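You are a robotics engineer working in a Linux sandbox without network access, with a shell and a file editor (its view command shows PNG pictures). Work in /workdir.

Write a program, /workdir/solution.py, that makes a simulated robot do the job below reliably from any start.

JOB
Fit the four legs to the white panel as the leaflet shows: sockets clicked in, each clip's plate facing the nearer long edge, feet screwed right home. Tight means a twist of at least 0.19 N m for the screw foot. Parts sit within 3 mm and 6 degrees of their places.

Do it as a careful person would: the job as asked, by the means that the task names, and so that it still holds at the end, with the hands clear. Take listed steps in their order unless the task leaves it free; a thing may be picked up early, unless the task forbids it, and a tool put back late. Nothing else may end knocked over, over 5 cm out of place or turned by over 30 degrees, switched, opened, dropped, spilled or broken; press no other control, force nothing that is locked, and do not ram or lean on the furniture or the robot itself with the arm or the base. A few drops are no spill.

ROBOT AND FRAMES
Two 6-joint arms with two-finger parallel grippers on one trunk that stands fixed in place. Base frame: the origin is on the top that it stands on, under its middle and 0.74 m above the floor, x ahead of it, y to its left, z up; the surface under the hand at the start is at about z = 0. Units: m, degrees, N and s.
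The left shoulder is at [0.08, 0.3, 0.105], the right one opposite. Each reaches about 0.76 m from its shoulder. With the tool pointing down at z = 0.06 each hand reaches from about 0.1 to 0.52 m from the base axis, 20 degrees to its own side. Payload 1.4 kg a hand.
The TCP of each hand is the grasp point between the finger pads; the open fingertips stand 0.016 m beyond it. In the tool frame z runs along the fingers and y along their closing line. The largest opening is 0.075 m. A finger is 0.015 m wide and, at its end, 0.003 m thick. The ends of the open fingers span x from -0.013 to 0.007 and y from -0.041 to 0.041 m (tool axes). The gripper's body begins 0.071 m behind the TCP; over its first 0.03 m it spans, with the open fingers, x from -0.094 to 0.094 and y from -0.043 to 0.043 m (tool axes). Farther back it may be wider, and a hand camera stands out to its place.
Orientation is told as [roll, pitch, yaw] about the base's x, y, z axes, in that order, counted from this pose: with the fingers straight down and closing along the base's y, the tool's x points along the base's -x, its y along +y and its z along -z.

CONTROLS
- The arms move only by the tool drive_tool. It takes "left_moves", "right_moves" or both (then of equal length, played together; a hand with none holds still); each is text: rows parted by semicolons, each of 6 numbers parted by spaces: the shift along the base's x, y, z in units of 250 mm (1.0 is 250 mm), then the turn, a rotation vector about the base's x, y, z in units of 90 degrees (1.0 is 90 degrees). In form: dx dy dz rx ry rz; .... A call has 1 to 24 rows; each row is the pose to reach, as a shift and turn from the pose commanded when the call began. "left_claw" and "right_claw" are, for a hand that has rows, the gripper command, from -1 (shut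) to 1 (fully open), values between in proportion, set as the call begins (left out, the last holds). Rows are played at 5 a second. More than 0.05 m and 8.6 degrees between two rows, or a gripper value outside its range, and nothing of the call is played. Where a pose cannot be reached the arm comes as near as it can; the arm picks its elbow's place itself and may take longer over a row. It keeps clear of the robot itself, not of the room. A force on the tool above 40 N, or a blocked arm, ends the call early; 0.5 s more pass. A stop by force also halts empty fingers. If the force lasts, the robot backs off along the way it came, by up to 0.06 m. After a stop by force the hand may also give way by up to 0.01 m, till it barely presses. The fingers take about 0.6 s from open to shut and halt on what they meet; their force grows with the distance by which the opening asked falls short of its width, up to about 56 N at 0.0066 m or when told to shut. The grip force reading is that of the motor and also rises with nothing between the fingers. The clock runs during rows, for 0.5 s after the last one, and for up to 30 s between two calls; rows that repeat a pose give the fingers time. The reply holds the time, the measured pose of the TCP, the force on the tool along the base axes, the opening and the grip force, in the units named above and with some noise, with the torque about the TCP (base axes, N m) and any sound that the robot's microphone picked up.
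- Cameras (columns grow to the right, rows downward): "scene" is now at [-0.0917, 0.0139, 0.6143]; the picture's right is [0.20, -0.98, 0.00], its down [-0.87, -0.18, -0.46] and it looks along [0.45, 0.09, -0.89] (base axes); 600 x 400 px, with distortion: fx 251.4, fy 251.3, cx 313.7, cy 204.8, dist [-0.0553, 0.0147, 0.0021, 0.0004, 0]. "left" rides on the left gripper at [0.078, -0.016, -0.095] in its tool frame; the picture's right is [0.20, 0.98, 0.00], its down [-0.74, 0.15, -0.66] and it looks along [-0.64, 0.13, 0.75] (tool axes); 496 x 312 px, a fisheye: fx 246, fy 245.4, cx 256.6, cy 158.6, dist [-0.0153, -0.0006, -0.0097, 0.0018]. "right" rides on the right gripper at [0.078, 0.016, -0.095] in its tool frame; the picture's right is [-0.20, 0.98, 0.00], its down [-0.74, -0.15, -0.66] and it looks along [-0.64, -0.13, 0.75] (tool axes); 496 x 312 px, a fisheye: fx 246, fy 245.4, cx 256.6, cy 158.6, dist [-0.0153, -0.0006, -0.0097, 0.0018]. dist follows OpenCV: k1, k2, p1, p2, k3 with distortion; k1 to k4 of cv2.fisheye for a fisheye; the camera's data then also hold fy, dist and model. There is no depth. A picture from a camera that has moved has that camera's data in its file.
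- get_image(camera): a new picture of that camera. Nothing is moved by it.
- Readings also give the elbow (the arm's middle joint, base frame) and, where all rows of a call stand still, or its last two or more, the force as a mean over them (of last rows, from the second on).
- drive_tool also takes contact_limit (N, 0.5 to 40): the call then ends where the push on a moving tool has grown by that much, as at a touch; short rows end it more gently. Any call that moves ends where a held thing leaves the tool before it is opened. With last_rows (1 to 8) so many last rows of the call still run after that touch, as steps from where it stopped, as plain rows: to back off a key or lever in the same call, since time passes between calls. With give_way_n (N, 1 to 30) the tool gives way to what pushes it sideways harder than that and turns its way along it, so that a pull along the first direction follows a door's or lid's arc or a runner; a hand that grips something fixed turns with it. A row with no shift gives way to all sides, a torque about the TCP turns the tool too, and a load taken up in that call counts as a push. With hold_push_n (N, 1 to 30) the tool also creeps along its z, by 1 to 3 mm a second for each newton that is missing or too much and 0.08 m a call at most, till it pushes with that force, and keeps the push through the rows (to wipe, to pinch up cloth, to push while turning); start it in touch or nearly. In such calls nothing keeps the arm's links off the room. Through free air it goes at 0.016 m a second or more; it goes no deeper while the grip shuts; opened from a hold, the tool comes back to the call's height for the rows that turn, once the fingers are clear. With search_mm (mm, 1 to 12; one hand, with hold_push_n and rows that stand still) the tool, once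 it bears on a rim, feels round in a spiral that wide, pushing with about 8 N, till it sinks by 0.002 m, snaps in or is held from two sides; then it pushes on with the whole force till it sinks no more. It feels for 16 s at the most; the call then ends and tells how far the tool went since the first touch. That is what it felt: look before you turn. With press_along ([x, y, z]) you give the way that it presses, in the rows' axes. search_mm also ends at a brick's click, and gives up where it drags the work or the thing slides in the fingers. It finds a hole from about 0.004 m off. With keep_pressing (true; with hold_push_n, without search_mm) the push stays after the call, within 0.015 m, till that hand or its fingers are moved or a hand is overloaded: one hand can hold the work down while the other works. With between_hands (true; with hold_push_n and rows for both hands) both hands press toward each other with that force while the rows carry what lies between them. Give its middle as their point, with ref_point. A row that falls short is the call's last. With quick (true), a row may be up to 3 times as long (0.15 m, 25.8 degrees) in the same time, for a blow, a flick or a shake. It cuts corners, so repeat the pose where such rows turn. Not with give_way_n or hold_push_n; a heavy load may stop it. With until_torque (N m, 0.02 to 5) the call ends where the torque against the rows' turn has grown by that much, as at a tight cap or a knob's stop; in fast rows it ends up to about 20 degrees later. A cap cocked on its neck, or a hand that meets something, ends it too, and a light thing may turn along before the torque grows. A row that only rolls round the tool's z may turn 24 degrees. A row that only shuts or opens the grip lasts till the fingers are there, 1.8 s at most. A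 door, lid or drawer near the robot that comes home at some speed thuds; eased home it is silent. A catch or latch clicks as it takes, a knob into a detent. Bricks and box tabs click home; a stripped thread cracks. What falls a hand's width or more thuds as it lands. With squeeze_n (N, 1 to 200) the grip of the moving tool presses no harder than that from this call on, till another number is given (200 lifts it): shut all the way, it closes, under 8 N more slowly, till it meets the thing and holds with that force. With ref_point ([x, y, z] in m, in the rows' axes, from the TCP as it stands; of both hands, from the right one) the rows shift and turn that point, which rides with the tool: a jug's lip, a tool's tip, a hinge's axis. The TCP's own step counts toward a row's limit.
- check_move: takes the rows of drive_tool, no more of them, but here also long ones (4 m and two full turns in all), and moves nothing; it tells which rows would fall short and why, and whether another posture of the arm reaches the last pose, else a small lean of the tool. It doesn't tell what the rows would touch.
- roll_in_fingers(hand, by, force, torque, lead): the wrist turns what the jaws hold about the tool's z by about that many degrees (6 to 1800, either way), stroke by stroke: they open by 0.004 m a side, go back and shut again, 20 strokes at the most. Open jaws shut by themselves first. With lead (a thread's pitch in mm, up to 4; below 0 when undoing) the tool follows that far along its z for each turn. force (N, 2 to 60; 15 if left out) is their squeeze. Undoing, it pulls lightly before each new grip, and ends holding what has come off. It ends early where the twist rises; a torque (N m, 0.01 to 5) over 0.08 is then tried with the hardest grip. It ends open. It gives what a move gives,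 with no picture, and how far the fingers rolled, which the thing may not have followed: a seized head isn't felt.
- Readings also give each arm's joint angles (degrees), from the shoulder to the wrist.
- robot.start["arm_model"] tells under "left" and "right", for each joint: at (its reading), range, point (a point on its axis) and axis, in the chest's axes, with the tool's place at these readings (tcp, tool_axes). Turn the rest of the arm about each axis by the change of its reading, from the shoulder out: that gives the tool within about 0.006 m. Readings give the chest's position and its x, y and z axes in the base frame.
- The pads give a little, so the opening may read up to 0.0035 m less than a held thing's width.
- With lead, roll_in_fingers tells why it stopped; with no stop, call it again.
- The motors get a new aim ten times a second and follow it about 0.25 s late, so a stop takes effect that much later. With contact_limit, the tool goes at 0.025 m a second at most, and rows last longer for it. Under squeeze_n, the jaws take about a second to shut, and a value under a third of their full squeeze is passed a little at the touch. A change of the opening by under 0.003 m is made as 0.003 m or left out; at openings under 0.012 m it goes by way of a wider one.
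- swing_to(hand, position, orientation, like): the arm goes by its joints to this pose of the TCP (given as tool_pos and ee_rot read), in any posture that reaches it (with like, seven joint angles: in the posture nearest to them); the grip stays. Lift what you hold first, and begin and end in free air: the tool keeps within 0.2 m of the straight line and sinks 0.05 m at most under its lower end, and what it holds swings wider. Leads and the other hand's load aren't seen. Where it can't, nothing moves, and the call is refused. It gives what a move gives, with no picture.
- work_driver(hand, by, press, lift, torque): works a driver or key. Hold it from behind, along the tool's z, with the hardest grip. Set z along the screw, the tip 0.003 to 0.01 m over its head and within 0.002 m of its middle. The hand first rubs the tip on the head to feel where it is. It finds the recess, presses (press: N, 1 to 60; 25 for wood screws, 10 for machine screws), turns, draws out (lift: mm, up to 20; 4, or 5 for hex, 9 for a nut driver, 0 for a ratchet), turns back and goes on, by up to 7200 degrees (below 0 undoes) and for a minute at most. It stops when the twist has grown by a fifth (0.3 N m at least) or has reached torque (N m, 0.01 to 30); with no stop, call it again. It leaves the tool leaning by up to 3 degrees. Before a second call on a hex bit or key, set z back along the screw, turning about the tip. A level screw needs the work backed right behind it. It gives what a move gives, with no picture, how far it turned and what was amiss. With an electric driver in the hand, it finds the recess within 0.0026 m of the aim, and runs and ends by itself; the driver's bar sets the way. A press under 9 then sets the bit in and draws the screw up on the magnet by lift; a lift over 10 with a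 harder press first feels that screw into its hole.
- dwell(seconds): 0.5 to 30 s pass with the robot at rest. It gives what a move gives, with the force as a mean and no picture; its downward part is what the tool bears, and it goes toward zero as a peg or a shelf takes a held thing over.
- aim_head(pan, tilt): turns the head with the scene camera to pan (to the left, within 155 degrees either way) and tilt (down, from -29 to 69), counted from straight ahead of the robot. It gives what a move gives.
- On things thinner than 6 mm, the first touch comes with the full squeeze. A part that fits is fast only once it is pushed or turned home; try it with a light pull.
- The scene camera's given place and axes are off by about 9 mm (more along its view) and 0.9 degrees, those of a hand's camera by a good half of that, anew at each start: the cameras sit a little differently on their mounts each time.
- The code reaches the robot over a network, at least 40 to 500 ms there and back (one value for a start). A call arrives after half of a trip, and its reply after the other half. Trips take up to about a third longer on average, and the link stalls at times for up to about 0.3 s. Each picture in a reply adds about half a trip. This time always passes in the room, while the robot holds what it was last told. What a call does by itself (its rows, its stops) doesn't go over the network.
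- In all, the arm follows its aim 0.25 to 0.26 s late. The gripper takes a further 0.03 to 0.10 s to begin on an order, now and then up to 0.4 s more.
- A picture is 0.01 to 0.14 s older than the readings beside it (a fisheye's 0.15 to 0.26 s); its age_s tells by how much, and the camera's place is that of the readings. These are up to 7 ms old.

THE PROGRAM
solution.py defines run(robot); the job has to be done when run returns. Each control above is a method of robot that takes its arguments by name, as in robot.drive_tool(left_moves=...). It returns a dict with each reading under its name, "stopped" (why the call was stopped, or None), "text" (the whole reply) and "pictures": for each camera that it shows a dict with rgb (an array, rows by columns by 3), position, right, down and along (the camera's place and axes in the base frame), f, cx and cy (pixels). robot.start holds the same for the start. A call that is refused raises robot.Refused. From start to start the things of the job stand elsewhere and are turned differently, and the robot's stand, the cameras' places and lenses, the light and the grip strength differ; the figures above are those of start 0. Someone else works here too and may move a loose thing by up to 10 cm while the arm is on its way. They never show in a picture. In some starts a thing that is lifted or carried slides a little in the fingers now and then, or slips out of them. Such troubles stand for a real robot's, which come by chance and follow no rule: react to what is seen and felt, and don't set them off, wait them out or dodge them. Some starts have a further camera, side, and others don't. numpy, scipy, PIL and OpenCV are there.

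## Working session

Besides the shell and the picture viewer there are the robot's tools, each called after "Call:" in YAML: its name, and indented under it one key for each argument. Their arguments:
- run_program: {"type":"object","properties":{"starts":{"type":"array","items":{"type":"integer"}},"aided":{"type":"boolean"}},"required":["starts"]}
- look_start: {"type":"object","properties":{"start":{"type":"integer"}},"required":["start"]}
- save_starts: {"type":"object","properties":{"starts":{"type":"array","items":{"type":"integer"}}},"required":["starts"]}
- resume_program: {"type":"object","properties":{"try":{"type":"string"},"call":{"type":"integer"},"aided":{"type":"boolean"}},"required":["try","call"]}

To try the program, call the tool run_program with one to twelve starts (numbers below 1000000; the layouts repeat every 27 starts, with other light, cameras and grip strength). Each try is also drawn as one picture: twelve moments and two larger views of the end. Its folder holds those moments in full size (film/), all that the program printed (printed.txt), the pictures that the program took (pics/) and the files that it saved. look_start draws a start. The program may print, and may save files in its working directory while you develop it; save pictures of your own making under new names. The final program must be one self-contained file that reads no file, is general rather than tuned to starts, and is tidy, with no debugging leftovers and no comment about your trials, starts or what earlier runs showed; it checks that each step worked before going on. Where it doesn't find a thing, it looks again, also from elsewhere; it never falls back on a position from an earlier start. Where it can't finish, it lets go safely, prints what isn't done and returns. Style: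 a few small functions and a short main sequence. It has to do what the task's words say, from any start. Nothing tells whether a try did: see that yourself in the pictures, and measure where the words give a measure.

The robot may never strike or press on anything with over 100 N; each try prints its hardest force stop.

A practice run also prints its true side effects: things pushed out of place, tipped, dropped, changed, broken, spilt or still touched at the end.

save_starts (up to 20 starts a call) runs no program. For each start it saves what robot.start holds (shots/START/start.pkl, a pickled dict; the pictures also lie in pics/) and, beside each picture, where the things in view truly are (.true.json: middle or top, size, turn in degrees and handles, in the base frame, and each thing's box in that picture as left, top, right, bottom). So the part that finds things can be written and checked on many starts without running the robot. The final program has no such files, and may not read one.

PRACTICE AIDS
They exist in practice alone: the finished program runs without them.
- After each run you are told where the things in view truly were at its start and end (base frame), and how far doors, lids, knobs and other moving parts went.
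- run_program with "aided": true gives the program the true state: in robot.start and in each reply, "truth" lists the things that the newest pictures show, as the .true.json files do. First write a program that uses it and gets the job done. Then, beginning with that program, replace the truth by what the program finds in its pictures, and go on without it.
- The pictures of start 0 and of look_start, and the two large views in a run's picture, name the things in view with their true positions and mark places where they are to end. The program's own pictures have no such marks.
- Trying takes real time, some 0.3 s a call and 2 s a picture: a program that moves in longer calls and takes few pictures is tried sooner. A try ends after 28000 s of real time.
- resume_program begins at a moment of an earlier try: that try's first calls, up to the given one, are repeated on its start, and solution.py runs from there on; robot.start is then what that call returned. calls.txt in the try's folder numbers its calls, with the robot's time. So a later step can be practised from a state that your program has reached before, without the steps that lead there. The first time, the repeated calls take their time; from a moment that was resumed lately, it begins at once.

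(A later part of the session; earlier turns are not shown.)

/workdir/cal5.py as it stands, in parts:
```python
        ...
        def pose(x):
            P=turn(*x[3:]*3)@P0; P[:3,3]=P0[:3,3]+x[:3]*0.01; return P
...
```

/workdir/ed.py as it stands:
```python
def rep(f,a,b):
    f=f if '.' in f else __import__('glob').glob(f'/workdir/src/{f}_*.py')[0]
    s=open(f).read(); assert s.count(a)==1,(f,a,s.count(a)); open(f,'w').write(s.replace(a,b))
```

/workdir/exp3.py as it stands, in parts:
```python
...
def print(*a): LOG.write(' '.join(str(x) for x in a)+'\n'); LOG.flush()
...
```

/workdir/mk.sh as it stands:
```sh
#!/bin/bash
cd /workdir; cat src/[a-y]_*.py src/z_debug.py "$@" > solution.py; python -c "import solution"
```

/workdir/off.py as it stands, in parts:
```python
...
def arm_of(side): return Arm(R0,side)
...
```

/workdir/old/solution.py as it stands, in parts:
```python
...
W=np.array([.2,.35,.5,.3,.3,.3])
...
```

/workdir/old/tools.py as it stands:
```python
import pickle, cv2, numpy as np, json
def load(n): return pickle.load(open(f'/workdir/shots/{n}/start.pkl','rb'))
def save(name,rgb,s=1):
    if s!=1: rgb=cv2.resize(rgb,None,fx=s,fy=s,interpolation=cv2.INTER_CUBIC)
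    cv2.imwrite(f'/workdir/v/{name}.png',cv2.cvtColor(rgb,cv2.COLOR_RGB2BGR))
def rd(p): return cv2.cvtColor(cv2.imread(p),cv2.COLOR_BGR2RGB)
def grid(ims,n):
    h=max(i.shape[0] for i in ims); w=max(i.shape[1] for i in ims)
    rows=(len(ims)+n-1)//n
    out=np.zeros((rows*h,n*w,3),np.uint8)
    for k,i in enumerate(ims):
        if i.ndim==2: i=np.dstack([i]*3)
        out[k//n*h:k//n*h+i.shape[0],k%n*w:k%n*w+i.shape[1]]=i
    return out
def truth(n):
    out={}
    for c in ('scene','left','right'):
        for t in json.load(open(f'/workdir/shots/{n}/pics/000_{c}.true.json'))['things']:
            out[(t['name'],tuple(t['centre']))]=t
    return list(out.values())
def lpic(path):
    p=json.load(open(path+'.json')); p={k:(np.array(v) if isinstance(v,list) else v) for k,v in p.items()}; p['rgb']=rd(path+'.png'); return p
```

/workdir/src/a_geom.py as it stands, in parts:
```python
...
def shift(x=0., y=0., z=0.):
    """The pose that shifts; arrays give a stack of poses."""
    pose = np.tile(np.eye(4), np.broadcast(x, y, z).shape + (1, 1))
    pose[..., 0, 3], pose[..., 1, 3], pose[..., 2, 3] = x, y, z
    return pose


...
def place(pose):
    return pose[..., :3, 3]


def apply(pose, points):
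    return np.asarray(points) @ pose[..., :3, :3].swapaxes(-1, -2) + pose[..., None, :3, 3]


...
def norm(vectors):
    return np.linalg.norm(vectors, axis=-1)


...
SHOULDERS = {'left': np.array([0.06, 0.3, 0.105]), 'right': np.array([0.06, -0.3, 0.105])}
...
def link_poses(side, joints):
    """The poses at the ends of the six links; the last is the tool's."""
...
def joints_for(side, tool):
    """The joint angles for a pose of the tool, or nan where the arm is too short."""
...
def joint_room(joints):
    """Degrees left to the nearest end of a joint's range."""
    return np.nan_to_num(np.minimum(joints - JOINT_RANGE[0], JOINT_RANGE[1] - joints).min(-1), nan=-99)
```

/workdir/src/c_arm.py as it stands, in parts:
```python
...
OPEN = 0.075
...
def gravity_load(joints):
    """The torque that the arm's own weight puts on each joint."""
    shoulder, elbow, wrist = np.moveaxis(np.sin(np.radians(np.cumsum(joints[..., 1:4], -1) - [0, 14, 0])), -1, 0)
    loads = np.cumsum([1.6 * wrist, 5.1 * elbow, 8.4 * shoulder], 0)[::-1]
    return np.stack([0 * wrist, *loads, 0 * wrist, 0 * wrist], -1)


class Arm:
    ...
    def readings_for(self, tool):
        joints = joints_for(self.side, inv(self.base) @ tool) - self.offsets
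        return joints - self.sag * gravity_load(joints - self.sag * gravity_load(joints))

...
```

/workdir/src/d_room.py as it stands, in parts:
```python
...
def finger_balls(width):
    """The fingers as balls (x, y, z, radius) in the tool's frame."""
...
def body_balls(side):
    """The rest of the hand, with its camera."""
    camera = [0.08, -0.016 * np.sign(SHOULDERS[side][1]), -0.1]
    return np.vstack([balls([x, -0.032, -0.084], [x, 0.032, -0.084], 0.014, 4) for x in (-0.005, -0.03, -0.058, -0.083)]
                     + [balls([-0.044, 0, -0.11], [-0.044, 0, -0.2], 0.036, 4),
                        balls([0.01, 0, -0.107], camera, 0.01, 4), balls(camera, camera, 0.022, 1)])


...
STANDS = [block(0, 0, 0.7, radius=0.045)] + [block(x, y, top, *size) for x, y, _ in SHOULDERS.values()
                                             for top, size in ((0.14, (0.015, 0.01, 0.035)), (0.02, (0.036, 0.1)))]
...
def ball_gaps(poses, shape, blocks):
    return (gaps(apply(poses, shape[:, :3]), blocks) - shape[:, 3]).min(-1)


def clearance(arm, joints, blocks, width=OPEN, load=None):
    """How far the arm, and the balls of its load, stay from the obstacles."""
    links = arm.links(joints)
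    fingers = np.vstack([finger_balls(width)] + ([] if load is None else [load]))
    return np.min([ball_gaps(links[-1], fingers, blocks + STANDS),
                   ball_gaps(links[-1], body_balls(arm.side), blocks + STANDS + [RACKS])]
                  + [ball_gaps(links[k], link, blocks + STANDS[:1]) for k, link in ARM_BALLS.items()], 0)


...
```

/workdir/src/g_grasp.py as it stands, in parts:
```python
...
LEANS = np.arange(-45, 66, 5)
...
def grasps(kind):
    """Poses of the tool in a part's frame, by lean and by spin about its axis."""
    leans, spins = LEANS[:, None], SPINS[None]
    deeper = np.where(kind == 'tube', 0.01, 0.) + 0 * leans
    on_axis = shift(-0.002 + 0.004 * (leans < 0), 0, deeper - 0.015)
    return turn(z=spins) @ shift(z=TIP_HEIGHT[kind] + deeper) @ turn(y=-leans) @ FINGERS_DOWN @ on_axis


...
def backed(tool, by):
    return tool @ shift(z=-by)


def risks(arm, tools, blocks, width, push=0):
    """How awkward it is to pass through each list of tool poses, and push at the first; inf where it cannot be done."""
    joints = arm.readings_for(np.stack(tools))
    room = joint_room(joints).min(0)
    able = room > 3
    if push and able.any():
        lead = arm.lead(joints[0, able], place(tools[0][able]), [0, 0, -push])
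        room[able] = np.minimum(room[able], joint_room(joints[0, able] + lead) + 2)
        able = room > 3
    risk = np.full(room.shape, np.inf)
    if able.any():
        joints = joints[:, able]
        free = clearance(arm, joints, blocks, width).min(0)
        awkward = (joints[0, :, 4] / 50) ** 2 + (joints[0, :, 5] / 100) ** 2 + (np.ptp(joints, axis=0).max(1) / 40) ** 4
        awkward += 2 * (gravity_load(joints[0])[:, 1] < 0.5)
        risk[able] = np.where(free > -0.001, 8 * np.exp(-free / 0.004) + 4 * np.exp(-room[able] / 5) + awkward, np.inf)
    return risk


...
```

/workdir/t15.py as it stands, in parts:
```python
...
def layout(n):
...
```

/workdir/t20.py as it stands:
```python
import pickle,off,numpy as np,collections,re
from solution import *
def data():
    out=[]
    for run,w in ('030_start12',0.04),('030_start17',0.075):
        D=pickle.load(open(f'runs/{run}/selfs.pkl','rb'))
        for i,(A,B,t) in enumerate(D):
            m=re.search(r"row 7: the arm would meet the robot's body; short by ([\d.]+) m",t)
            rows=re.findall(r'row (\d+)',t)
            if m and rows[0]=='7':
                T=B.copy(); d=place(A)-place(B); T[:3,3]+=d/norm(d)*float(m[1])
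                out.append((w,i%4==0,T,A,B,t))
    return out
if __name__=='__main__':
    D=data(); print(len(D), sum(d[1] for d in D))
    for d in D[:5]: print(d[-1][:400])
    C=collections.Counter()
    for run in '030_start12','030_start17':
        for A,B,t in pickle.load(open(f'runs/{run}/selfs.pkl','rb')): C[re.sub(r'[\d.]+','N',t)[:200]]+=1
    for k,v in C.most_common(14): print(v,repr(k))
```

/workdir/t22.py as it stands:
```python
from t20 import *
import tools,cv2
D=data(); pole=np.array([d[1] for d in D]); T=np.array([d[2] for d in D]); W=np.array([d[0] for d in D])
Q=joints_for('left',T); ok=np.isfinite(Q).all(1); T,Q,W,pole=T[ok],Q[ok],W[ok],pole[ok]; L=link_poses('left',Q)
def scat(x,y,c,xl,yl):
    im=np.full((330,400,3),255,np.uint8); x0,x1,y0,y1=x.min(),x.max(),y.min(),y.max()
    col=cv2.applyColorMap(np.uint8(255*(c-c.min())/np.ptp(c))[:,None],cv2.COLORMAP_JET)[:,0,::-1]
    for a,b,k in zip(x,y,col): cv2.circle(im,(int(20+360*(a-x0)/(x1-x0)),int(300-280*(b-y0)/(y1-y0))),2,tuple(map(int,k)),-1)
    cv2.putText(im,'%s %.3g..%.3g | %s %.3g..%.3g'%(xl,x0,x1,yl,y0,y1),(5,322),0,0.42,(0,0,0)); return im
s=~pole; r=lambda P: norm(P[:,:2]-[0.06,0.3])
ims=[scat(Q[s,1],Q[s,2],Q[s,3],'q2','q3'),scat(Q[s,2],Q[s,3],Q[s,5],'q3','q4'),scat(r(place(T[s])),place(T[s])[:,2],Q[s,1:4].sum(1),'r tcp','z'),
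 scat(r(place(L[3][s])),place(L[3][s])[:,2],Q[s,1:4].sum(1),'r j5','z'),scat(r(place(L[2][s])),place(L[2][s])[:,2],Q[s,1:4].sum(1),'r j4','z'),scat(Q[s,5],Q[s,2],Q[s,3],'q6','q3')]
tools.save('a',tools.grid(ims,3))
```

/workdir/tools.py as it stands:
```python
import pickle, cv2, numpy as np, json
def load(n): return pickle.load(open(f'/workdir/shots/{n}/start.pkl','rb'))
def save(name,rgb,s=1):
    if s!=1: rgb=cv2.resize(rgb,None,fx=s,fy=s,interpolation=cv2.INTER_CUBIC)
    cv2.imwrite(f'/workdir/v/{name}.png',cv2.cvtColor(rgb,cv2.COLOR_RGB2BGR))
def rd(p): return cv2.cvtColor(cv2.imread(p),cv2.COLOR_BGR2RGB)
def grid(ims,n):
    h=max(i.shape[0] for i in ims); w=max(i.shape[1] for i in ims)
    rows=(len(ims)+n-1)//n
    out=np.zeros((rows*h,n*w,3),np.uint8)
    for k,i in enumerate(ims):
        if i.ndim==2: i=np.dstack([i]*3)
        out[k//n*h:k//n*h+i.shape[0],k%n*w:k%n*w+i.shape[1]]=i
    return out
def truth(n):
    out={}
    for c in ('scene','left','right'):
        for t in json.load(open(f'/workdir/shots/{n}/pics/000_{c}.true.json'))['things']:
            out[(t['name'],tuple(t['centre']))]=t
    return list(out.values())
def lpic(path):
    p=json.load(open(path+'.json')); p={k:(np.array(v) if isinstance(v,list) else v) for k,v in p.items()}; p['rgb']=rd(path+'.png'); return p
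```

View /workdir/v/a.png

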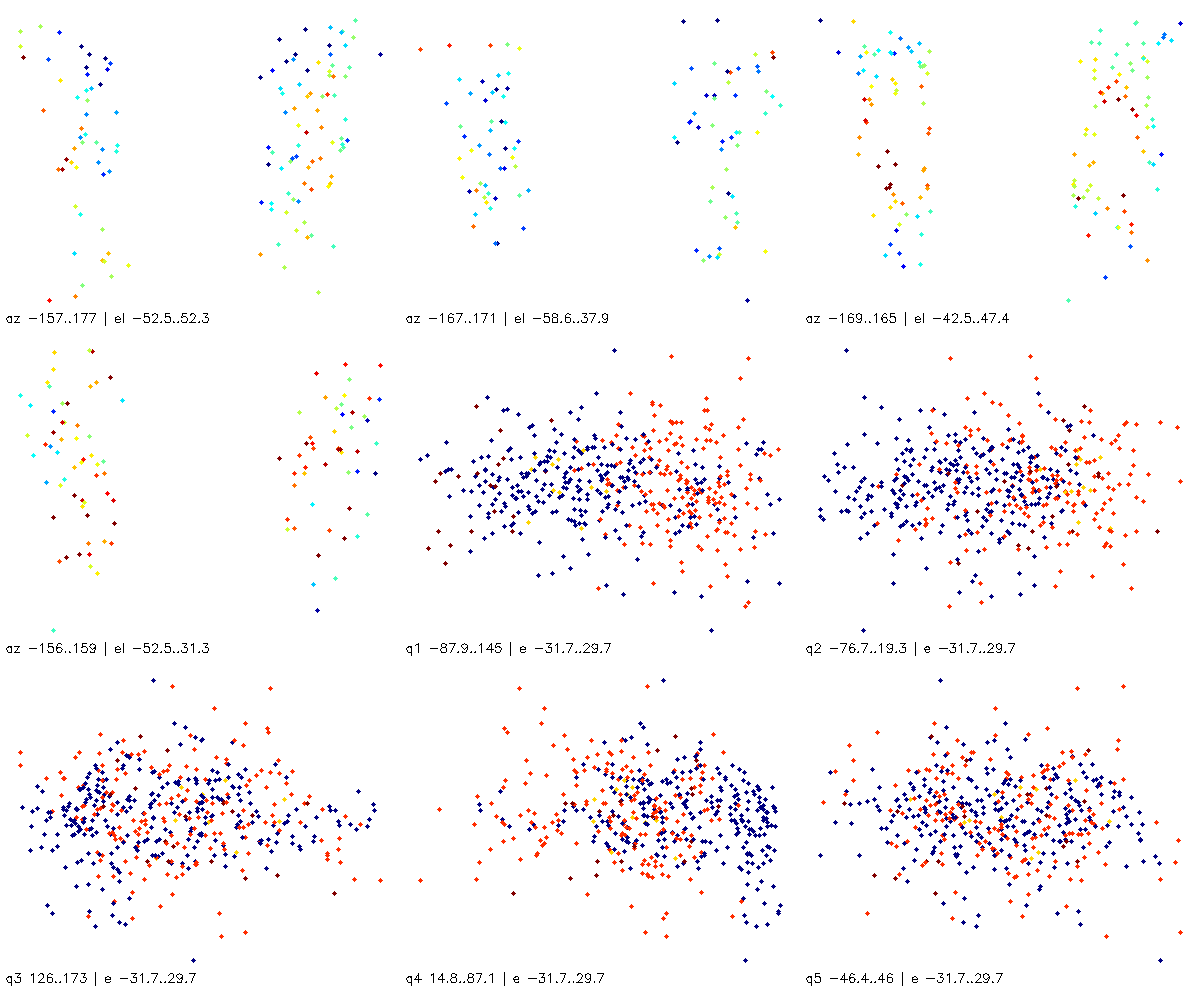

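```bash
cd /workdir; cat > t28.py <<'E'
from t20 import *
from scipy.optimize import least_squares
import tools,cv2,sys
from t22 import scat
D=data(); pole=np.array([d[1] for d in D]); T=np.array([d[2] for d in D]); W=np.array([d[0] for d in D]); A=np.array([d[3] for d in D])
d=place(A)-place(T); d/=norm(d)[:,None]+1e-9; T2=shift(*(d*0.005).T)@T
Q=joints_for('left',T); Q2=joints_for('left',T2); ok=np.isfinite(Q).all(1)&~pole&(norm(d)>0.5); T,Q,W,Q2=T[ok],Q[ok],W[ok],Q2[ok]; L=link_poses('left',Q); L2=link_poses('left',Q2)
def seg(P,a,b):
    d=b-a; t=(((P-a)*d).sum(-1)/(d*d).sum(-1)).clip(0,1); return norm(P-a-t[...,None]*d)
def hand(x):
    H=x[:4*K].reshape(K,4); F=H[None,:NF]+np.array([0,0.5,0,0])*W[:,None,None]
    return np.concatenate([F,F*[1,-1,1,1],np.broadcast_to(H[NF:],(len(W),K-NF,4))],1)
def dist(x,L):
    H=hand(x); o=x[4*K:]; P=apply(L[-1],H[...,:3]); r=H[...,3]
    U=apply(L[1],[[o[0],0,-0.264+o[1]],[o[2],0,0]])
    up=seg(P,U[:,:1],U[:,1:])-r
    q=abs(P-[0.06+o[3],0.3,0])-[o[4],o[5],o[6]]; base=norm(q.clip(0))+q.max(-1).clip(None,0)-r
    q=abs(P-[0.06+o[7],0.3,0])-[o[8],o[9],o[10]]; col=norm(q.clip(0))+q.max(-1).clip(None,0)-r
    return np.stack([up,base,col],1)
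def model(x):
    a,b=dist(x,L),dist(x,L2); g=((b-a)/0.005).clip(0.5); return (a/g*1000).reshape(len(a),-1)
def soft(x,t): 
    m=model(x); lo=m.min(1,keepdims=True); w=np.exp(-(m-lo)/t); return (w*m).sum(1)/w.sum(1)
rng=np.random.default_rng(int(sys.argv[1]))
H0=np.array([[0,0,0,0.06],[-0.02,0,-0.035,0.07],[-0.04,0,-0.07,0.075],[-0.07,0,-0.07,0.06],[0,0,-0.07,0.06],[0.084,-0.019,-0.11,0.066],[-0.043,0,-0.165,0.078],[-0.044,0,-0.1,0.08]]); K=len(H0); NF=5
p0=np.r_[H0.ravel(),0.0,0,0, 0,0.005,0.07,0.02, 0,0.005,0.005,0.08]; x=p0+rng.normal(0,0.004,len(p0))
for t in 5,3,2,1,0.3:
    r=least_squares(lambda x: np.r_[soft(x,t),(x-p0)*100],x,loss='soft_l1',f_scale=3,max_nfev=30); x=r.x; print(t,r.cost,flush=True)
print((x[:4*K].reshape(-1,4)*1000).round(),(x[4*K:]*1000).round())
e=model(x).min(1); print(np.percentile(e,[0,1,5,25,50,75,95,99,100]).round(1)); k=model(x).argmin(1)
for j in np.unique(k):
    if (k==j).sum()>8: print(divmod(int(j),K+NF),(k==j).sum(),e[k==j].std().round(1),end=' | ')
E
export OMP_NUM_THREADS=1; (python t28.py 0 > o0.txt & python t28.py 1 > o1.txt; wait); cat o0.txt o1.txt
```

```text
5 5085.691884286573
3 5021.818414548165
2 5001.689935116025
1 4978.9624973022
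0.3 4969.305907448802
[[  -1.   -1.    2.   53.]
 [  -1.   12.  -45.   54.]
 [ -57.  -20.  -59.   91.]
 [ -56.  -13.  -90.   68.]
 [  -3.   17.  -66.   54.]
 [  84.  -18. -111.   60.]
 [ -43.    1. -163.   71.]
 [ -31.    3.  -74.   89.]] [  6.  -4. -30.  -0.   1.  69.  35.   0.  -0.  19. 100.]
[-41.  -19.7  -8.6  -2.2  -0.1   2.5   6.9  10.3  15.9]
(0, 0) 25 2.5 | (0, 1) 43 2.9 | (0, 2) 19 2.8 | (0, 4) 39 2.9 | (0, 5) 23 3.1 | (0, 6) 26 4.1 | (0, 7) 20 3.7 | (0, 9) 46 2.6 | (0, 10) 220 4.0 | (0, 11) 11 1.8 | (0, 12) 28 2.2 | (1, 0) 32 11.6 | (1, 1) 17 4.6 | (1, 2) 25 5.1 | (1, 4) 17 3.4 | (1, 5) 39 7.9 | (1, 6) 19 3.3 | (1, 7) 14 4.2 | (1, 9) 20 4.2 | (1, 10) 56 10.8 | (2, 10) 23 6.5 | 5 5013.737624425527
3 4915.978137876041
2 4872.597383673445
1 4844.889971946384
0.3 4829.246099181732
[[   0.   -0.    2.   53.]
 [   1.   14.  -43.   54.]
 [ -32.  -17.  -56.   88.]
 [ -78.  -21.  -62.   93.]
 [   3.   22.  -64.   50.]
 [  85.  -18. -110.   61.]
 [ -43.    1. -162.   73.]
 [ -33.    1.  -71.   93.]] [  3.  -5. -32.  -1.  -1.  69.  35.  10. -12.  23.  91.]
[-42.3 -21.6  -8.2  -2.2  -0.    2.5   6.8  10.4  16.8]
(0, 0) 26 2.4 | (0, 1) 34 2.6 | (0, 2) 22 2.6 | (0, 4) 33 3.0 | (0, 5) 24 2.9 | (0, 6) 25 4.0 | (0, 7) 23 3.3 | (0, 9) 38 2.0 | (0, 10) 221 4.0 | (0, 11) 11 1.8 | (0, 12) 36 2.9 | (1, 0) 30 11.7 | (1, 1) 15 3.1 | (1, 2) 12 4.9 | (1, 3) 14 3.3 | (1, 4) 17 4.5 | (1, 5) 41 8.0 | (1, 6) 16 3.2 | (1, 7) 12 5.8 | (1, 8) 9 1.6 | (1, 9) 16 4.5 | (1, 10) 57 10.9 | (1, 12) 12 3.7 | (2, 10) 21 6.3 | 
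```

```bash
cd /workdir; cat > t29.py <<'E'
from t20 import *
from scipy.optimize import least_squares
import tools,cv2,sys
from t22 import scat
D=data(); pole=np.array([d[1] for d in D]); T=np.array([d[2] for d in D]); W=np.array([d[0] for d in D]); A=np.array([d[3] for d in D])
d=place(A)-place(T); d/=norm(d)[:,None]+1e-9; T2=shift(*(d*0.005).T)@T
Q=joints_for('left',T); Q2=joints_for('left',T2); ok=np.isfinite(Q).all(1)&(norm(d)>0.5)&(place(T)[:,2]>0.005); T,Q,W,Q2,pole=T[ok],Q[ok],W[ok],Q2[ok],pole[ok]; L=link_poses('left',Q); L2=link_poses('left',Q2)
def seg(P,a,b):
    d=b-a; t=(((P-a)*d).sum(-1)/(d*d).sum(-1)).clip(0,1); return norm(P-a-t[...,None]*d)
H=np.array([np.vstack([finger_balls(w),body_balls('left')]) for w in W]); print(H.shape)
def box_(P,x,y,top,hx,hy,r):
    a,b=abs(P[...,0]-x)-hx,abs(P[...,1]-y)-hy; aside=np.hypot(a.clip(0),b.clip(0))-r; above=P[...,2]-top
    return np.hypot(aside.clip(0),above.clip(0))+np.maximum(aside,above).clip(None,0)
def dist(o,L):
    h=H.copy(); h[:,-1]+=o[:4]; o=o[4:]; P=apply(L[-1],h[...,:3]); r=h[...,3]
    U=apply(L[1],[[0,0,-0.264],[0,0,0]])
    return (np.stack([seg(P,U[:,:1],U[:,1:])-o[0],norm(P-U[:,:1])-o[1],box_(P,0.06,0.3,0.02,0.036,0.1,0)-o[2],box_(P,0.06,0.3,o[3],0,0,0.035)-o[4],
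       seg(P,np.array([o[5],0,0]),np.array([o[6],0,0.5]))-o[7],box_(P,o[8],0,o[9],0,0,o[10])-0.02],1)-r[:,None])
def model(x):
    a,b=dist(x,L),dist(x,L2); g=((b-a)/0.005).clip(0.5); return (a/g*1000).reshape(len(a),-1)
def soft(x,t): 
    m=model(x); lo=m.min(1,keepdims=True); w=np.exp(-(m-lo)/t); return (w*m).sum(1)/w.sum(1)
p0=np.array([0,0,0,0, 0.045,0.05,0.02,0.07,0.02, 0,-0.08,0.04,0,0.03,0.04]); x=p0
for t in 2,1,0.3:
    r=least_squares(lambda x: np.r_[soft(x,t),(x-p0)*100],x,loss='soft_l1',f_scale=3,max_nfev=30); x=r.x; print(t,r.cost,flush=True)
print((x*1000).round())
e=model(x).min(1); k=model(x).argmin(1); n=H.shape[1]
for s in pole,~pole: print(np.percentile(e[s],[0,1,5,25,50,75,95,99,100]).round(1))
for j in np.unique(k):
    if (k==j).sum()>5: print(j//n,(H[-1,j%n]*1000).round(),(k==j).sum(),e[k==j].mean().round(1),e[k==j].std().round(1))
E
python t29.py
```

```text
(809, 67, 4)
2 10721.81534568111
1 10621.76291436391
0.3 10583.413089387699
[   3.   -2.   -6.   -4.   36.   50.   17.  162.    0.   22. -182.   38.   -4.   32.   41.]
[-30.4 -26.2 -14.2  -4.5   0.3   4.2  18.4  40.5  68.3]
[-36.6 -23.8 -12.8  -3.   -0.1   3.8  15.7  31.6  37.5]
0 [  80.  -16. -100.   22.] 66 0.8 4.8
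1 [  6. -39.  16.   2.] 7 -0.1 1.9
1 [  2. -43. -20.   6.] 11 -1.1 2.9
1 [ -6. -50. -55.  13.] 40 3.4 7.2
1 [-44. -50. -55.  13.] 7 2.0 5.1
1 [ 6. 39. 16.  2.] 7 -0.3 1.4
1 [ 5. 40.  0.  2.] 6 -0.7 2.1
1 [  2.  43. -20.   6.] 19 -0.3 2.8
1 [ -2.  46. -40.   9.] 10 3.6 9.2
1 [ -6.  50. -55.  13.] 30 1.4 3.3
1 [-19.  50. -55.  13.] 8 3.1 10.1
1 [-31.  50. -55.  13.] 8 3.3 2.8
1 [ -5. -32. -84.  14.] 22 -2.4 5.0
1 [ -5.  32. -84.  14.] 33 0.1 5.6
1 [ -44.    0. -140.   36.] 8 -5.9 7.6
1 [ -44.    0. -170.   36.] 9 -6.0 11.6
1 [  80.  -16. -100.   22.] 122 0.3 6.0
2 [  6. -39.  16.   2.] 23 -6.8 13.8
2 [  0. -39.  16.   2.] 9 -0.1 19.6
2 [  5. -40.   0.   2.] 7 -2.2 11.0
2 [ 6. 39. 16.  2.] 26 -8.6 13.5
2 [  80.  -16. -100.   22.] 18 12.1 17.7
3 [  80.  -16. -100.   22.] 21 3.5 9.5
4 [  6. -39.  16.   2.] 7 -3.6 6.8
4 [ -6. -50. -55.  13.] 9 9.9 12.1
4 [-82. -50. -55.  13.] 29 1.4 8.9
4 [-83. -32. -84.  14.] 6 -5.3 9.3
4 [ -44.    0. -200.   36.] 9 -1.4 8.7
4 [  80.  -16. -100.   22.] 49 -3.0 7.7
```

```bash
cd /workdir; cat > t28.py <<'E'
from t20 import *
from scipy.optimize import least_squares
import tools,cv2,sys
D=data(); pole=np.array([d[1] for d in D]); T=np.array([d[2] for d in D]); W=np.array([d[0] for d in D]); A=np.array([d[3] for d in D])
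d=place(A)-place(T); d/=norm(d)[:,None]+1e-9; T2=shift(*(d*0.005).T)@T
Q=joints_for('left',T); Q2=joints_for('left',T2); ok=np.isfinite(Q).all(1)&(norm(d)>0.5)&(place(T)[:,2]>0.005); T,Q,W,Q2,pole=T[ok],Q[ok],W[ok],Q2[ok],pole[ok]; L=link_poses('left',Q); L2=link_poses('left',Q2)
def seg(P,a,b):
    d=b-a; t=(((P-a)*d).sum(-1)/(d*d).sum(-1)).clip(0,1); return norm(P-a-t[...,None]*d)
def hand(x):
    H=x[:4*K].reshape(K,4); F=H[None,:NF]+np.array([0,0.5,0,0])*W[:,None,None]
    return np.concatenate([F,F*[1,-1,1,1],np.broadcast_to(H[NF:],(len(W),K-NF,4))],1)
def dist(x,L):
    H=hand(x); o=x[4*K:]; P=apply(L[-1],H[...,:3]); r=H[...,3]
    U=apply(L[1],[[0,0,-0.264],[o[0],0,0]]); a=np.array
    return np.stack([seg(P,U[:,:1],U[:,1:]),seg(P,a([0.06,0.3-o[1],o[2]]),a([0.06,0.3+o[1],o[2]]))-o[3],seg(P,a([o[4],0,0]),a([o[5],0,0.5]))-o[6],norm(P-[o[7],0,o[8]])-o[9]],1)-r[:,None]
def model(x):
    a,b=dist(x,L),dist(x,L2); g=((b-a)/0.005).clip(0.5); return (a/g*1000).reshape(len(a),-1)
def soft(x,t): 
    m=model(x); lo=m.min(1,keepdims=True); w=np.exp(-(m-lo)/t); return (w*m).sum(1)/w.sum(1)
rng=np.random.default_rng(int(sys.argv[1]))
H0=np.array([[0,0,0,0.055],[0,0.015,-0.055,0.058],[-0.057,-0.02,-0.06,0.092],[0.084,-0.018,-0.11,0.062],[-0.043,0,-0.163,0.075],[-0.032,0,-0.073,0.092]]); K=len(H0); NF=3
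p0=np.r_[H0.ravel(),-0.02, 0.07,0.02,0.005, 0.02,-0.18,-0.01,0,0.02,0.01]; x=p0+rng.normal(0,0.003,len(p0))
for t in 3,2,1,0.3:
    r=least_squares(lambda x: np.r_[soft(x,t),(x-p0)*100],x,loss='soft_l1',f_scale=3,max_nfev=30); x=r.x
print(r.cost,'\n',(x[:4*K].reshape(-1,4)*1000).round(),(x[4*K:]*1000).round())
e=model(x).min(1); k=model(x).argmin(1)
for s in pole,~pole: print(np.percentile(e[s],[0,1,5,25,50,75,95,99,100]).round(1))
for j in np.unique(k):
    if (k==j).sum()>4: print(divmod(int(j),K+NF),(k==j).sum(),e[k==j].mean().round(1),e[k==j].std().round(1),end=' | ')
E
export OMP_NUM_THREADS=1; (python t28.py 0 > o0.txt & python t28.py 1 > o1.txt; wait); cat o0.txt o1.txt
```

```text
6093.648123296238 
 [[   1.    2.    4.   56.]
 [  -9.    6.  -58.   72.]
 [ -74.    6.  -63.   73.]
 [  87.  -18. -112.   64.]
 [ -45.    0. -188.   84.]
 [ -31.    1.  -67.   98.]] [ -36.   72.   35.   -6.   25. -170.  -14.   -3.   15.   12.]
[-31.8 -17.3  -9.3  -2.9  -0.    3.   19.3  41.6  69.4]
[-24.5 -12.5  -7.5  -2.7  -0.1   2.7   7.3  10.9  20.7]
(0, 0) 27 -0.1 3.1 | (0, 1) 93 -0.4 4.0 | (0, 2) 6 -0.5 2.8 | (0, 3) 26 -0.4 3.4 | (0, 4) 77 -0.5 4.2 | (0, 5) 6 1.8 4.2 | (0, 6) 209 0.5 4.6 | (0, 7) 8 -2.2 5.9 | (0, 8) 32 0.1 3.4 | (1, 0) 25 0.1 6.0 | (1, 1) 12 0.7 8.5 | (1, 2) 8 2.8 6.6 | (1, 3) 31 0.4 3.6 | (1, 4) 26 -0.6 5.0 | (1, 5) 8 -1.1 2.7 | (1, 6) 28 -1.7 7.1 | (1, 8) 12 2.6 6.4 | (2, 2) 8 16.1 19.5 | (2, 3) 7 -2.3 3.8 | (2, 4) 18 8.9 18.8 | (2, 5) 44 0.0 10.0 | (2, 6) 47 -0.9 5.4 | (2, 7) 12 3.4 10.2 | (2, 8) 6 -3.8 5.7 | (3, 0) 5 2.8 2.5 | (3, 3) 13 -1.1 3.6 | (3, 5) 6 -3.6 3.6 | 6093.648123364134 
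 [[   1.    2.    4.   56.]
 [  -9.    6.  -58.   72.]
 [ -74.    6.  -63.   73.]
 [  87.  -18. -112.   64.]
 [ -45.    0. -188.   84.]
 [ -31.    1.  -67.   98.]] [ -36.   72.   35.   -6.   25. -170.  -14.   -3.   15.   12.]
[-31.8 -17.3  -9.3  -2.9  -0.    3.   19.3  41.6  69.4]
[-24.5 -12.5  -7.5  -2.7  -0.1   2.7   7.3  10.9  20.7]
(0, 0) 27 -0.1 3.1 | (0, 1) 93 -0.4 4.0 | (0, 2) 6 -0.5 2.8 | (0, 3) 26 -0.4 3.4 | (0, 4) 77 -0.5 4.2 | (0, 5) 6 1.8 4.2 | (0, 6) 209 0.5 4.6 | (0, 7) 8 -2.2 5.9 | (0, 8) 32 0.1 3.4 | (1, 0) 25 0.1 6.0 | (1, 1) 12 0.7 8.5 | (1, 2) 8 2.8 6.6 | (1, 3) 31 0.4 3.6 | (1, 4) 26 -0.6 5.0 | (1, 5) 8 -1.1 2.7 | (1, 6) 28 -1.7 7.1 | (1, 8) 12 2.6 6.4 | (2, 2) 8 16.1 19.5 | (2, 3) 7 -2.3 3.8 | (2, 4) 18 8.9 18.8 | (2, 5) 44 0.0 10.0 | (2, 6) 47 -0.9 5.4 | (2, 7) 12 3.4 10.2 | (2, 8) 6 -3.8 5.7 | (3, 0) 5 2.8 2.5 | (3, 3) 13 -1.1 3.6 | (3, 5) 6 -3.6 3.6 | 
```

```bash
cd /workdir; cat > e1.py <<'E'
from ed import rep
rep('d','''def clearance(arm, joints, blocks, width=OPEN, load=None):
    """How far the arm, and the balls of its load, stay from the obstacles."""
    links = arm.links(joints)
    fingers = np.vstack([finger_balls(width)] + ([] if load is None else [load]))
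    return np.min([ball_gaps(links[-1], fingers, blocks + STANDS),''','''def self_gap(arm, joints, width):
    """How far the hand stays from where the robot would stop it, to keep it off its own body."""
    links, (x, y, _) = link_poses(arm.side, joints), SHOULDERS[arm.side]
    finger = np.array([[0, 0.002, 0.004, 0.061], [-0.009, 0.006, -0.058, 0.077], [-0.074, 0.006, -0.063, 0.078]])
    finger[:, 1] += width / 2
    hand = np.vstack([finger, finger * [1, -1, 1, 1], [0.087, -0.018 * arm.sign, -0.112, 0.069],
                      [-0.045, 0, -0.188, 0.089], [-0.031, 0, -0.067, 0.103]])
    points = apply(links[-1], hand[:, :3])
    upper_arm = np.moveaxis(apply(links[1], [[0, 0, -0.264], [-0.036, 0, 0]])[..., None, :], -3, 0)
    stand, pole = np.array([[[x, y - 0.072, 0.035], [x, y + 0.072, 0.035]], [[0.02, 0, 0], [-0.17, 0, 0.5]]])
    nearest = np.inf
    for (start, end), slack in (upper_arm, 0), (stand, 0.006), (pole, 0):
        part = (((points - start) * (end - start)).sum(-1) / norm(end - start) ** 2).clip(0, 1)
        nearest = np.minimum(nearest, norm(points - start - part[..., None] * (end - start)) + slack)
    return (nearest - hand[:, 3]).min(-1)


def clearance(arm, joints, blocks, width=OPEN, load=None):
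    """How far the arm, and the balls of its load, stay from the obstacles."""
    links = arm.links(joints)
    fingers = np.vstack([finger_balls(width)] + ([] if load is None else [load]))
    return np.min([self_gap(arm, joints, width), ball_gaps(links[-1], fingers, blocks + STANDS),''')
rep('g','''    joints = arm.readings_for(np.stack(tools))
    room = joint_room(joints).min(0)
    able = room > 3
    if push and able.any():
        lead = arm.lead(joints[0, able], place(tools[0][able]), [0, 0, -push])
        room[able] = np.minimum(room[able], joint_room(joints[0, able] + lead) + 2)
        able = room > 3
    risk = np.full(room.shape, np.inf)
    if able.any():
        joints = joints[:, able]
        free = clearance(arm, joints, blocks, width).min(0)
        awkward = (joints[0, :, 4] / 50) ** 2 + (joints[0, :, 5] / 100) ** 2 + (np.ptp(joints, axis=0).max(1) / 40) ** 4
        awkward += 2 * (gravity_load(joints[0])[:, 1] < 0.5)
        risk[able] = np.where(free > -0.001, 8 * np.exp(-free / 0.004) + 4 * np.exp(-room[able] / 5) + awkward, np.inf)
    return risk
''','''    joints = arm.readings_for(np.stack(tools))
    able = joint_room(joints).min(0) > 3
    risk = np.full(able.shape, np.inf)
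    if able.any():
        joints = joints[:, able]
        pressing = joints[0] + arm.lead(joints[0], place(tools[0][able]), [0, 0, -push])
        room = np.minimum(joint_room(joints).min(0), joint_room(pressing) + 2)
        free = np.minimum(clearance(arm, joints, blocks, width).min(0), self_gap(arm, pressing, width - 0.018))
        awkward = (joints[0, :, 4] / 50) ** 2 + (joints[0, :, 5] / 100) ** 2 + (np.ptp(joints, axis=0).max(1) / 40) ** 4
        awkward += 2 * (gravity_load(joints[0])[:, 1] < 0.5)
        risk[able] = np.where((free > -0.001) & (room > 3), 8 * np.exp(-free / 0.004) + 4 * np.exp(-room / 5) + awkward, np.inf)
    return risk
''')
E
python e1.py; ./mk.sh; cat > t30.py <<'E'
from t20 import *
D=data(); arm=off.arm_of('left')
e=np.array([self_gap(arm,joints_for('left',d[2]),d[0]) for d in D if d[2][2,3]>0.005 and not d[1]]); print(np.nanpercentile(e*1000,[0,1,5,25,50,75,95,99,100]).round(1))
E
python t30.py; export OMP_NUM_THREADS=1; (python t15.py $(seq 0 13) > o0.txt & python t15.py $(seq 14 26) > o1.txt; wait); cat o0.txt o1.txt
```

```text
[-16.6 -12.7 -10.6  -7.2  -5.   -2.6   0.6   3.1   5.2]
0 [0.34 0.15] | l1 l1 l3 - | l0 l0 l0 l1 | r>14 l7 r>12 l5 l2 r>13 l5 | l0 l1 r0 r>4 l0 16s
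1 [0.28 0.2 ] | l1 l1 l1 l2 | l0 l0 l1 l1 | l2 l4 r3 r>17 l8 | l0 l1 r0 l3 6s
2 [0.34 0.1 ] | l1 l1 l2 l2 | l0 l0 l0 l0 | r5 l5 r2 r>14 l6 | r1 l1 r0 r>4 l0 11s
3 [0.34 0.25] | l1 l1 l2 l4 | l0 l0 l0 l0 | r>13 l5 r>13 l5 l1 l2 | l0 l1 l1 r>4 l0 9s
4 [0.28 0.2 ] | l1 l1 l2 l4 | l0 l0 l0 l1 | l1 l1 r4 r>16 l8 | l1 r>3 l0 r1 l>11 l1 8s
5 [0.28 0.1 ] | l1 l1 l2 l4 | l0 l0 l0 FAIL | r8 r>12 l5 r2 r>15 l6 | r0 l1 r0 l>6 l1 12s
6 [0.34 0.15] | l1 l1 l2 l2 | l0 l0 l1 l3 | l3 l8 r2 r>14 l6 | r1 l0 r0 r>5 l0 10s
7 [0.34 0.25] | l1 l1 l2 l3 | l0 l0 l0 l1 | l3 l7 l2 r>14 l7 | l0 l0 r1 l1 8s
8 [0.34 0.15] | l1 l1 l2 l2 | l0 l0 l0 l1 | r>14 l7 r>12 l5 l2 r>12 l5 | l1 l3 r1 r>4 l0 12s
9 [0.34 0.15] | l1 l2 l2 l2 | l0 l0 l0 l1 | l4 r>12 l5 r2 r>14 l5 | l0 l1 r0 r>4 l0 11s
10 [0.28 0.1 ] | l1 l1 l2 l2 | l0 l0 l0 l7 | r4 l5 r3 r>16 l6 | r0 l1 r0 r>4 l1 6s
11 [0.34 0.15] | l1 l2 l1 l4 | l0 l0 l0 l0 | l4 r>12 l5 r2 r>14 l6 | l0 l2 r0 l5 7s
12 [0.34 0.25] | l1 l2 l2 l2 | l0 l0 l0 - | l4 l5 r6 r>14 l6 | l0 l0 r1 r>4 l0 11s
13 [0.34 0.25] | l1 l1 l2 l2 | l0 l0 l0 l4 | l5 r>12 l5 l1 l2 | l0 l1 r1 r>4 l0 7s
14 [0.34 0.15] | l1 l2 l3 l3 | l0 l0 l0 l1 | r10 r>12 l5 r2 r>14 l5 | r1 l3 r0 r>10 l0 13s
15 [0.28 0.2 ] | l1 l1 l2 l4 | l0 l0 l0 l1 | l3 l4 l2 r>17 l9 | r1 l1 r0 r>6 l1 7s
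16 [0.34 0.15] | l1 l1 l1 l2 | l0 l0 l0 l1 | r8 r>12 l5 r3 r>13 l5 | l0 l2 r0 r>4 l0 12s
17 [0.34 0.1 ] | l1 l2 l13 - | l0 l0 l0 l0 | r>17 l10 r>12 l5 r2 l3 | r0 l0 r0 r>7 l0 9s
18 [0.34 0.2 ] | l1 l1 l1 l3 | l0 l0 l0 l2 | l2 l5 l2 r>14 l6 | l0 l1 r0 l3 6s
19 [0.28 0.25] | l1 l1 l3 l4 | l0 l0 l0 l1 | l3 r>12 l5 l2 r>15 l8 | l0 l0 l1 r>5 l1 5s
20 [0.34 0.15] | l1 l1 l2 l2 | l0 l0 l0 l1 | r>15 l7 r>12 l5 l2 r>13 l5 | l0 r>3 l0 r1 l>17 l0 14s
21 [0.28 0.2 ] | l1 l1 l2 l3 | l0 l0 l0 l7 | l6 r>12 l5 l2 r>15 l8 | r1 l1 l3 - 8s
22 [0.34 0.25] | l1 l1 l2 l3 | l0 l0 l0 l4 | l6 r>12 l5 l2 l2 | l0 l0 l1 l2 8s
23 [0.34 0.15] | l1 l1 l1 - | l0 l0 l0 l2 | l6 r>12 l5 l2 r>14 l6 | l1 l2 r0 r>4 l0 13s
24 [0.34 0.1 ] | l1 l2 l2 l4 | l0 l0 l0 l1 | r6 r>12 l5 r2 r>14 l5 | r1 r>3 l0 r0 r5 11s
25 [0.34 0.15] | l1 l2 l1 l2 | l0 l0 l0 l3 | r8 r>12 l5 l2 r>14 l5 | l0 l0 r0 r>4 l0 11s
26 [0.34 0.15] | l1 l1 l2 l2 | l0 l0 l0 l0 | l5 r>12 l5 l2 r>13 l5 | l1 l3 r0 r>4 l0 9s
```

```bash
cd /workdir; cat > t31.py <<'E'
from t15 import *
b=layout(5); arm=b.arms[0]
part=min(b.loose,key=lambda p:norm(p.middle-[-0.018,0.365,0.05])); print(part.middle)
for dz in 0,0.01,0.02,0.03:
    tools=part.pose@shift(z=dz)@grasps('tube'); q=arm.readings_for(tools); room=joint_room(q); q=np.nan_to_num(q)
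    g=np.where(room>2,self_gap(arm,q,0.05),-1); i=np.argsort(-g.ravel())[:4]
    print(dz,[(int(LEANS[k//36]),q.reshape(-1,6)[k].round().astype(int).tolist(),round(g.ravel()[k]*1000)) for k in i])
# all near-shoulder parts
for n in range(27):
    for t in tools_.truth(n) if (tools_:=__import__('tools')) else 0:
        c=np.array(t['centre']); r=min(norm(c[:2]-[0.06,0.3]),norm(c[:2]-[0.06,-0.3]))
        if r<0.15: print(n,t['name'],c,round(r,3))
E
sed -i 's/    for t in tools_.truth(n) if (tools_:=__import__(.tools.)) else 0:/    for t in __import__("tools").truth(n):/' t31.py; python t31.py
```

```text
[-0.018  0.365  0.048]
0 [(-45, [142, 18, 122, 84, 1, -1], 14), (-40, [142, 13, 124, 82, 1, -1], 12), (-45, [136, 18, 122, 84, -2, 2], 10), (-40, [137, 13, 124, 82, -2, 2], 9)]
0.01 [(-40, [142, 12, 123, 85, 1, -1], 14), (-35, [142, 7, 125, 83, 1, -1], 11), (-40, [137, 12, 123, 85, -2, 2], 10), (-45, [124, 16, 123, 86, -7, 7], 9)]
0.02 [(-35, [142, 6, 123, 85, 1, -1], 13), (-30, [142, 2, 125, 84, 1, -1], 10), (-35, [137, 6, 123, 85, -2, 2], 10), (-40, [119, 8, 125, 86, -10, 12], 8)]
0.03 [(10, [143, -39, 136, 74, -4, -20], 12), (-25, [142, -4, 125, 84, 1, -2], 10), (15, [140, -44, 138, 73, -6, -23], 8), (-30, [120, -2, 126, 85, -8, 14], 7)]
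0 leg tube [0.125 0.189 0.048] 0.129
4 plinth clip [ 0.199 -0.262  0.039] 0.144
5 leg tube [-0.018  0.365  0.048] 0.102
5 plinth clip [ 0.209 -0.295  0.035] 0.149
6 leg tube [0.116 0.205 0.048] 0.11
6 screw foot [ 0.146 -0.21   0.019] 0.124
9 leg tube [0.152 0.211 0.048] 0.128
10 leg tube [0.126 0.39  0.048] 0.112
10 plinth clip [ 0.209 -0.295  0.035] 0.149
11 screw foot [ 0.097 -0.164  0.019] 0.141
12 screw foot [ 0.172 -0.235  0.019] 0.129
14 screw foot [ 0.148 -0.336  0.019] 0.095
15 screw foot [ 0.024 -0.163  0.019] 0.142
17 leg socket [0.196 0.331 0.02 ] 0.139
17 screw foot [ 0.154 -0.248  0.019] 0.107
19 screw foot [ 0.11  -0.176  0.019] 0.134
21 leg tube [0.112 0.397 0.048] 0.11
23 leg tube [0.179 0.303 0.048] 0.119
24 leg socket [0.166 0.332 0.02 ] 0.111
25 leg tube [0.112 0.2   0.048] 0.113
25 screw foot [ 0.155 -0.218  0.019] 0.125
```

```bash
cd /workdir; cat > t31.py <<'E'
from t15 import *
b=layout(5); arm=b.arms[0]
part=min(b.loose,key=lambda p:norm(p.middle-[-0.018,0.365,0.05])); print(part.middle)
for dz in 0,0.02,0.025,0.03:
  tools=part.pose@shift(z=dz)@grasps('tube')
  for name,way in dict(lift=[tools,shift(z=0.045)@tools],lift2=[tools,shift(z=0.02)@tools],back=[tools,backed(tools,0.07)],both=[tools,shift(z=0.02)@tools,backed(tools,0.07)]).items():
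    q=arm.readings_for(np.array(way)); room=joint_room(q).min(0); q=np.nan_to_num(q)
    g=np.where(room>3,self_gap(arm,q,0.05).min(0),-1); i=np.argsort(-g.ravel())[:3]
    print(dz,name,[(int(LEANS[k//36]),q[0].reshape(-1,6)[k].round().astype(int).tolist(),round(g.ravel()[k]*1000)) for k in i])
E
python t31.py
```

```text
[-0.018  0.365  0.048]
0 lift [(-15, [115, -18, 138, 73, -8, 30], -1), (-10, [121, -21, 138, 72, -5, 27], -1), (-15, [119, -16, 136, 73, -6, 25], -1)]
0 lift2 [(-30, [142, 4, 128, 79, 1, -1], 5), (-45, [100, 10, 133, 79, -18, 19], 4), (-40, [101, 5, 134, 78, -17, 21], 4)]
0 back [(15, [140, -45, 145, 67, -6, -23], -5), (20, [136, -51, 146, 67, -9, -26], -10), (15, [140, -45, 145, 68, -8, -33], -10)]
0 both [(15, [140, -45, 145, 67, -6, -23], -5), (20, [136, -51, 146, 67, -9, -26], -10), (15, [140, -45, 145, 68, -8, -33], -10)]
0.02 lift [(0, [126, -31, 136, 75, 0, 32], 4), (15, [140, -45, 140, 71, -6, -23], 2), (5, [130, -35, 137, 74, 3, 36], 1)]
0.02 lift2 [(0, [126, -31, 136, 75, 0, 32], 4), (-20, [118, -12, 131, 80, -8, 22], 2), (15, [140, -45, 140, 71, -6, -23], 2)]
0.02 back [(20, [140, -51, 142, 69, -2, -4], -30), (25, [139, -57, 144, 68, -2, -5], -33), (30, [137, -63, 146, 68, -3, -6], -36)]
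0.02 both [(20, [140, -51, 142, 69, -2, -4], -30), (25, [139, -57, 144, 68, -2, -5], -33), (30, [137, -63, 146, 68, -3, -6], -36)]
0.025 lift [(15, [140, -44, 139, 72, -6, -23], 5), (5, [130, -35, 136, 75, 3, 36], 3), (15, [140, -44, 139, 73, -8, -33], 1)]
0.025 lift2 [(15, [140, -44, 139, 72, -6, -23], 5), (0, [126, -31, 135, 76, 0, 32], 5), (5, [130, -35, 136, 75, 3, 36], 3)]
0.025 back [(-45, [80, -3, 139, 83, -24, 27], -1000), (-45, [87, 0, 136, 84, -22, 24], -1000), (-45, [93, 4, 133, 85, -20, 22], -1000)]
0.025 both [(-45, [80, -3, 139, 83, -24, 27], -1000), (-45, [87, 0, 136, 84, -22, 24], -1000), (-45, [93, 4, 133, 85, -20, 22], -1000)]
0.03 lift [(15, [140, -44, 138, 73, -6, -23], 8), (15, [140, -44, 137, 74, -8, -33], 3), (20, [136, -49, 139, 72, -9, -26], 3)]
0.03 lift2 [(15, [140, -44, 138, 73, -6, -23], 8), (0, [126, -31, 134, 77, 0, 32], 5), (5, [130, -35, 135, 76, 3, 36], 5)]
0.03 back [(-45, [80, -4, 138, 85, -24, 27], -1000), (-45, [87, 0, 135, 85, -22, 24], -1000), (-45, [93, 3, 132, 86, -20, 22], -1000)]
0.03 both [(-45, [80, -4, 138, 85, -24, 27], -1000), (-45, [87, 0, 135, 85, -22, 24], -1000), (-45, [93, 3, 132, 86, -20, 22], -1000)]
```

```bash
cd /workdir; cat x14.py x15.py | head -60; tail -30 runs/026_start12/log.txt | cut -c1-600; tail -12 runs/027_start12/log.txt | cut -c1-700; tail -20 runs/028_start12/log.txt | cut -c1-600
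```

```text
def run(robot):
    r = Spy(robot); print(robot.start['text'])
    arm = Arm(r, 'left'); J = arm.joints.copy()
    for f in 5, 10, 15, 20, 25, 30, 35:
        aim = J + arm.lead(J, place(arm.tool @ shift(0.02, 0, 0.03)), [0, 0, -f])
        start, poses = tool_at('left', arm.aim), tool_at('left', np.array([aim]))
        rows = np.hstack([(place(poses) - place(start)) / 0.25, turn_between(start, poses) / 90])
        print(f, aim.round(1), place(poses), robot.check_move(left_moves=' '.join('%.5f' % v for v in rows[0]))['text'])
def run(robot):
    r = Spy(robot); arm = Arm(r, 'left'); rng = np.random.default_rng(0); out = []
    Q = np.array([-33, 5, 100, 55, 5, 5.]); arm.follow([Q]); arm.drive([Q])
    def go(tag, aims):
        q = arm.joints; arm.drive(aims); out.append((tag, q, np.array(aims), arm.joints, arm.force, arm.torque, arm.reply['t']))
    # re-anchoring by swing_to
    arm.follow([Q]); arm.follow([Q + 3]); q = arm.joints; rep = arm.reply
    try:
        rep = robot.swing_to(hand='left', position=list(rep['left_tool_pos']), orientation=list(rep['left_ee_rot'])); print(rep['text'][:600]); arm.read(rep, anew=True); print((arm.joints - q).round(2))
        for s in 2, -2: arm.drive([q + s]); arm.drive([q + s]); print(s, (arm.aim - arm.joints).round(2))
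    except robot.Refused as e: print('refused', e)
    # self-collision samples
    arm.follow([Q]); S = []; start = tool_at('left', arm.aim)
    J = rng.uniform([-70, -55, 115, 10, -50, -110], [70, -5, 172, 86, 50, 110], (4000, 6)); T = tool_at('left', J); J = J[(place(T)[:, 2] > -0.03) & (place(T)[:, 2] < 0.16)][:260]
    for q in J:
        P = tool_at('left', q); row = np.r_[(place(P) - place(start)) / 0.25, turn_between(start, P) / 90]
        S.append((q, robot.check_move(left_moves=' '.join('%.5f' % v for v in row))['text']))
    DUMP('selfs', S)tail: cannot open 'runs/026_start12/log.txt' for reading: No such file or directory
tail: cannot open 'runs/027_start12/log.txt' for reading: No such file or directory
tail: cannot open 'runs/028_start12/log.txt' for reading: No such file or directory
```

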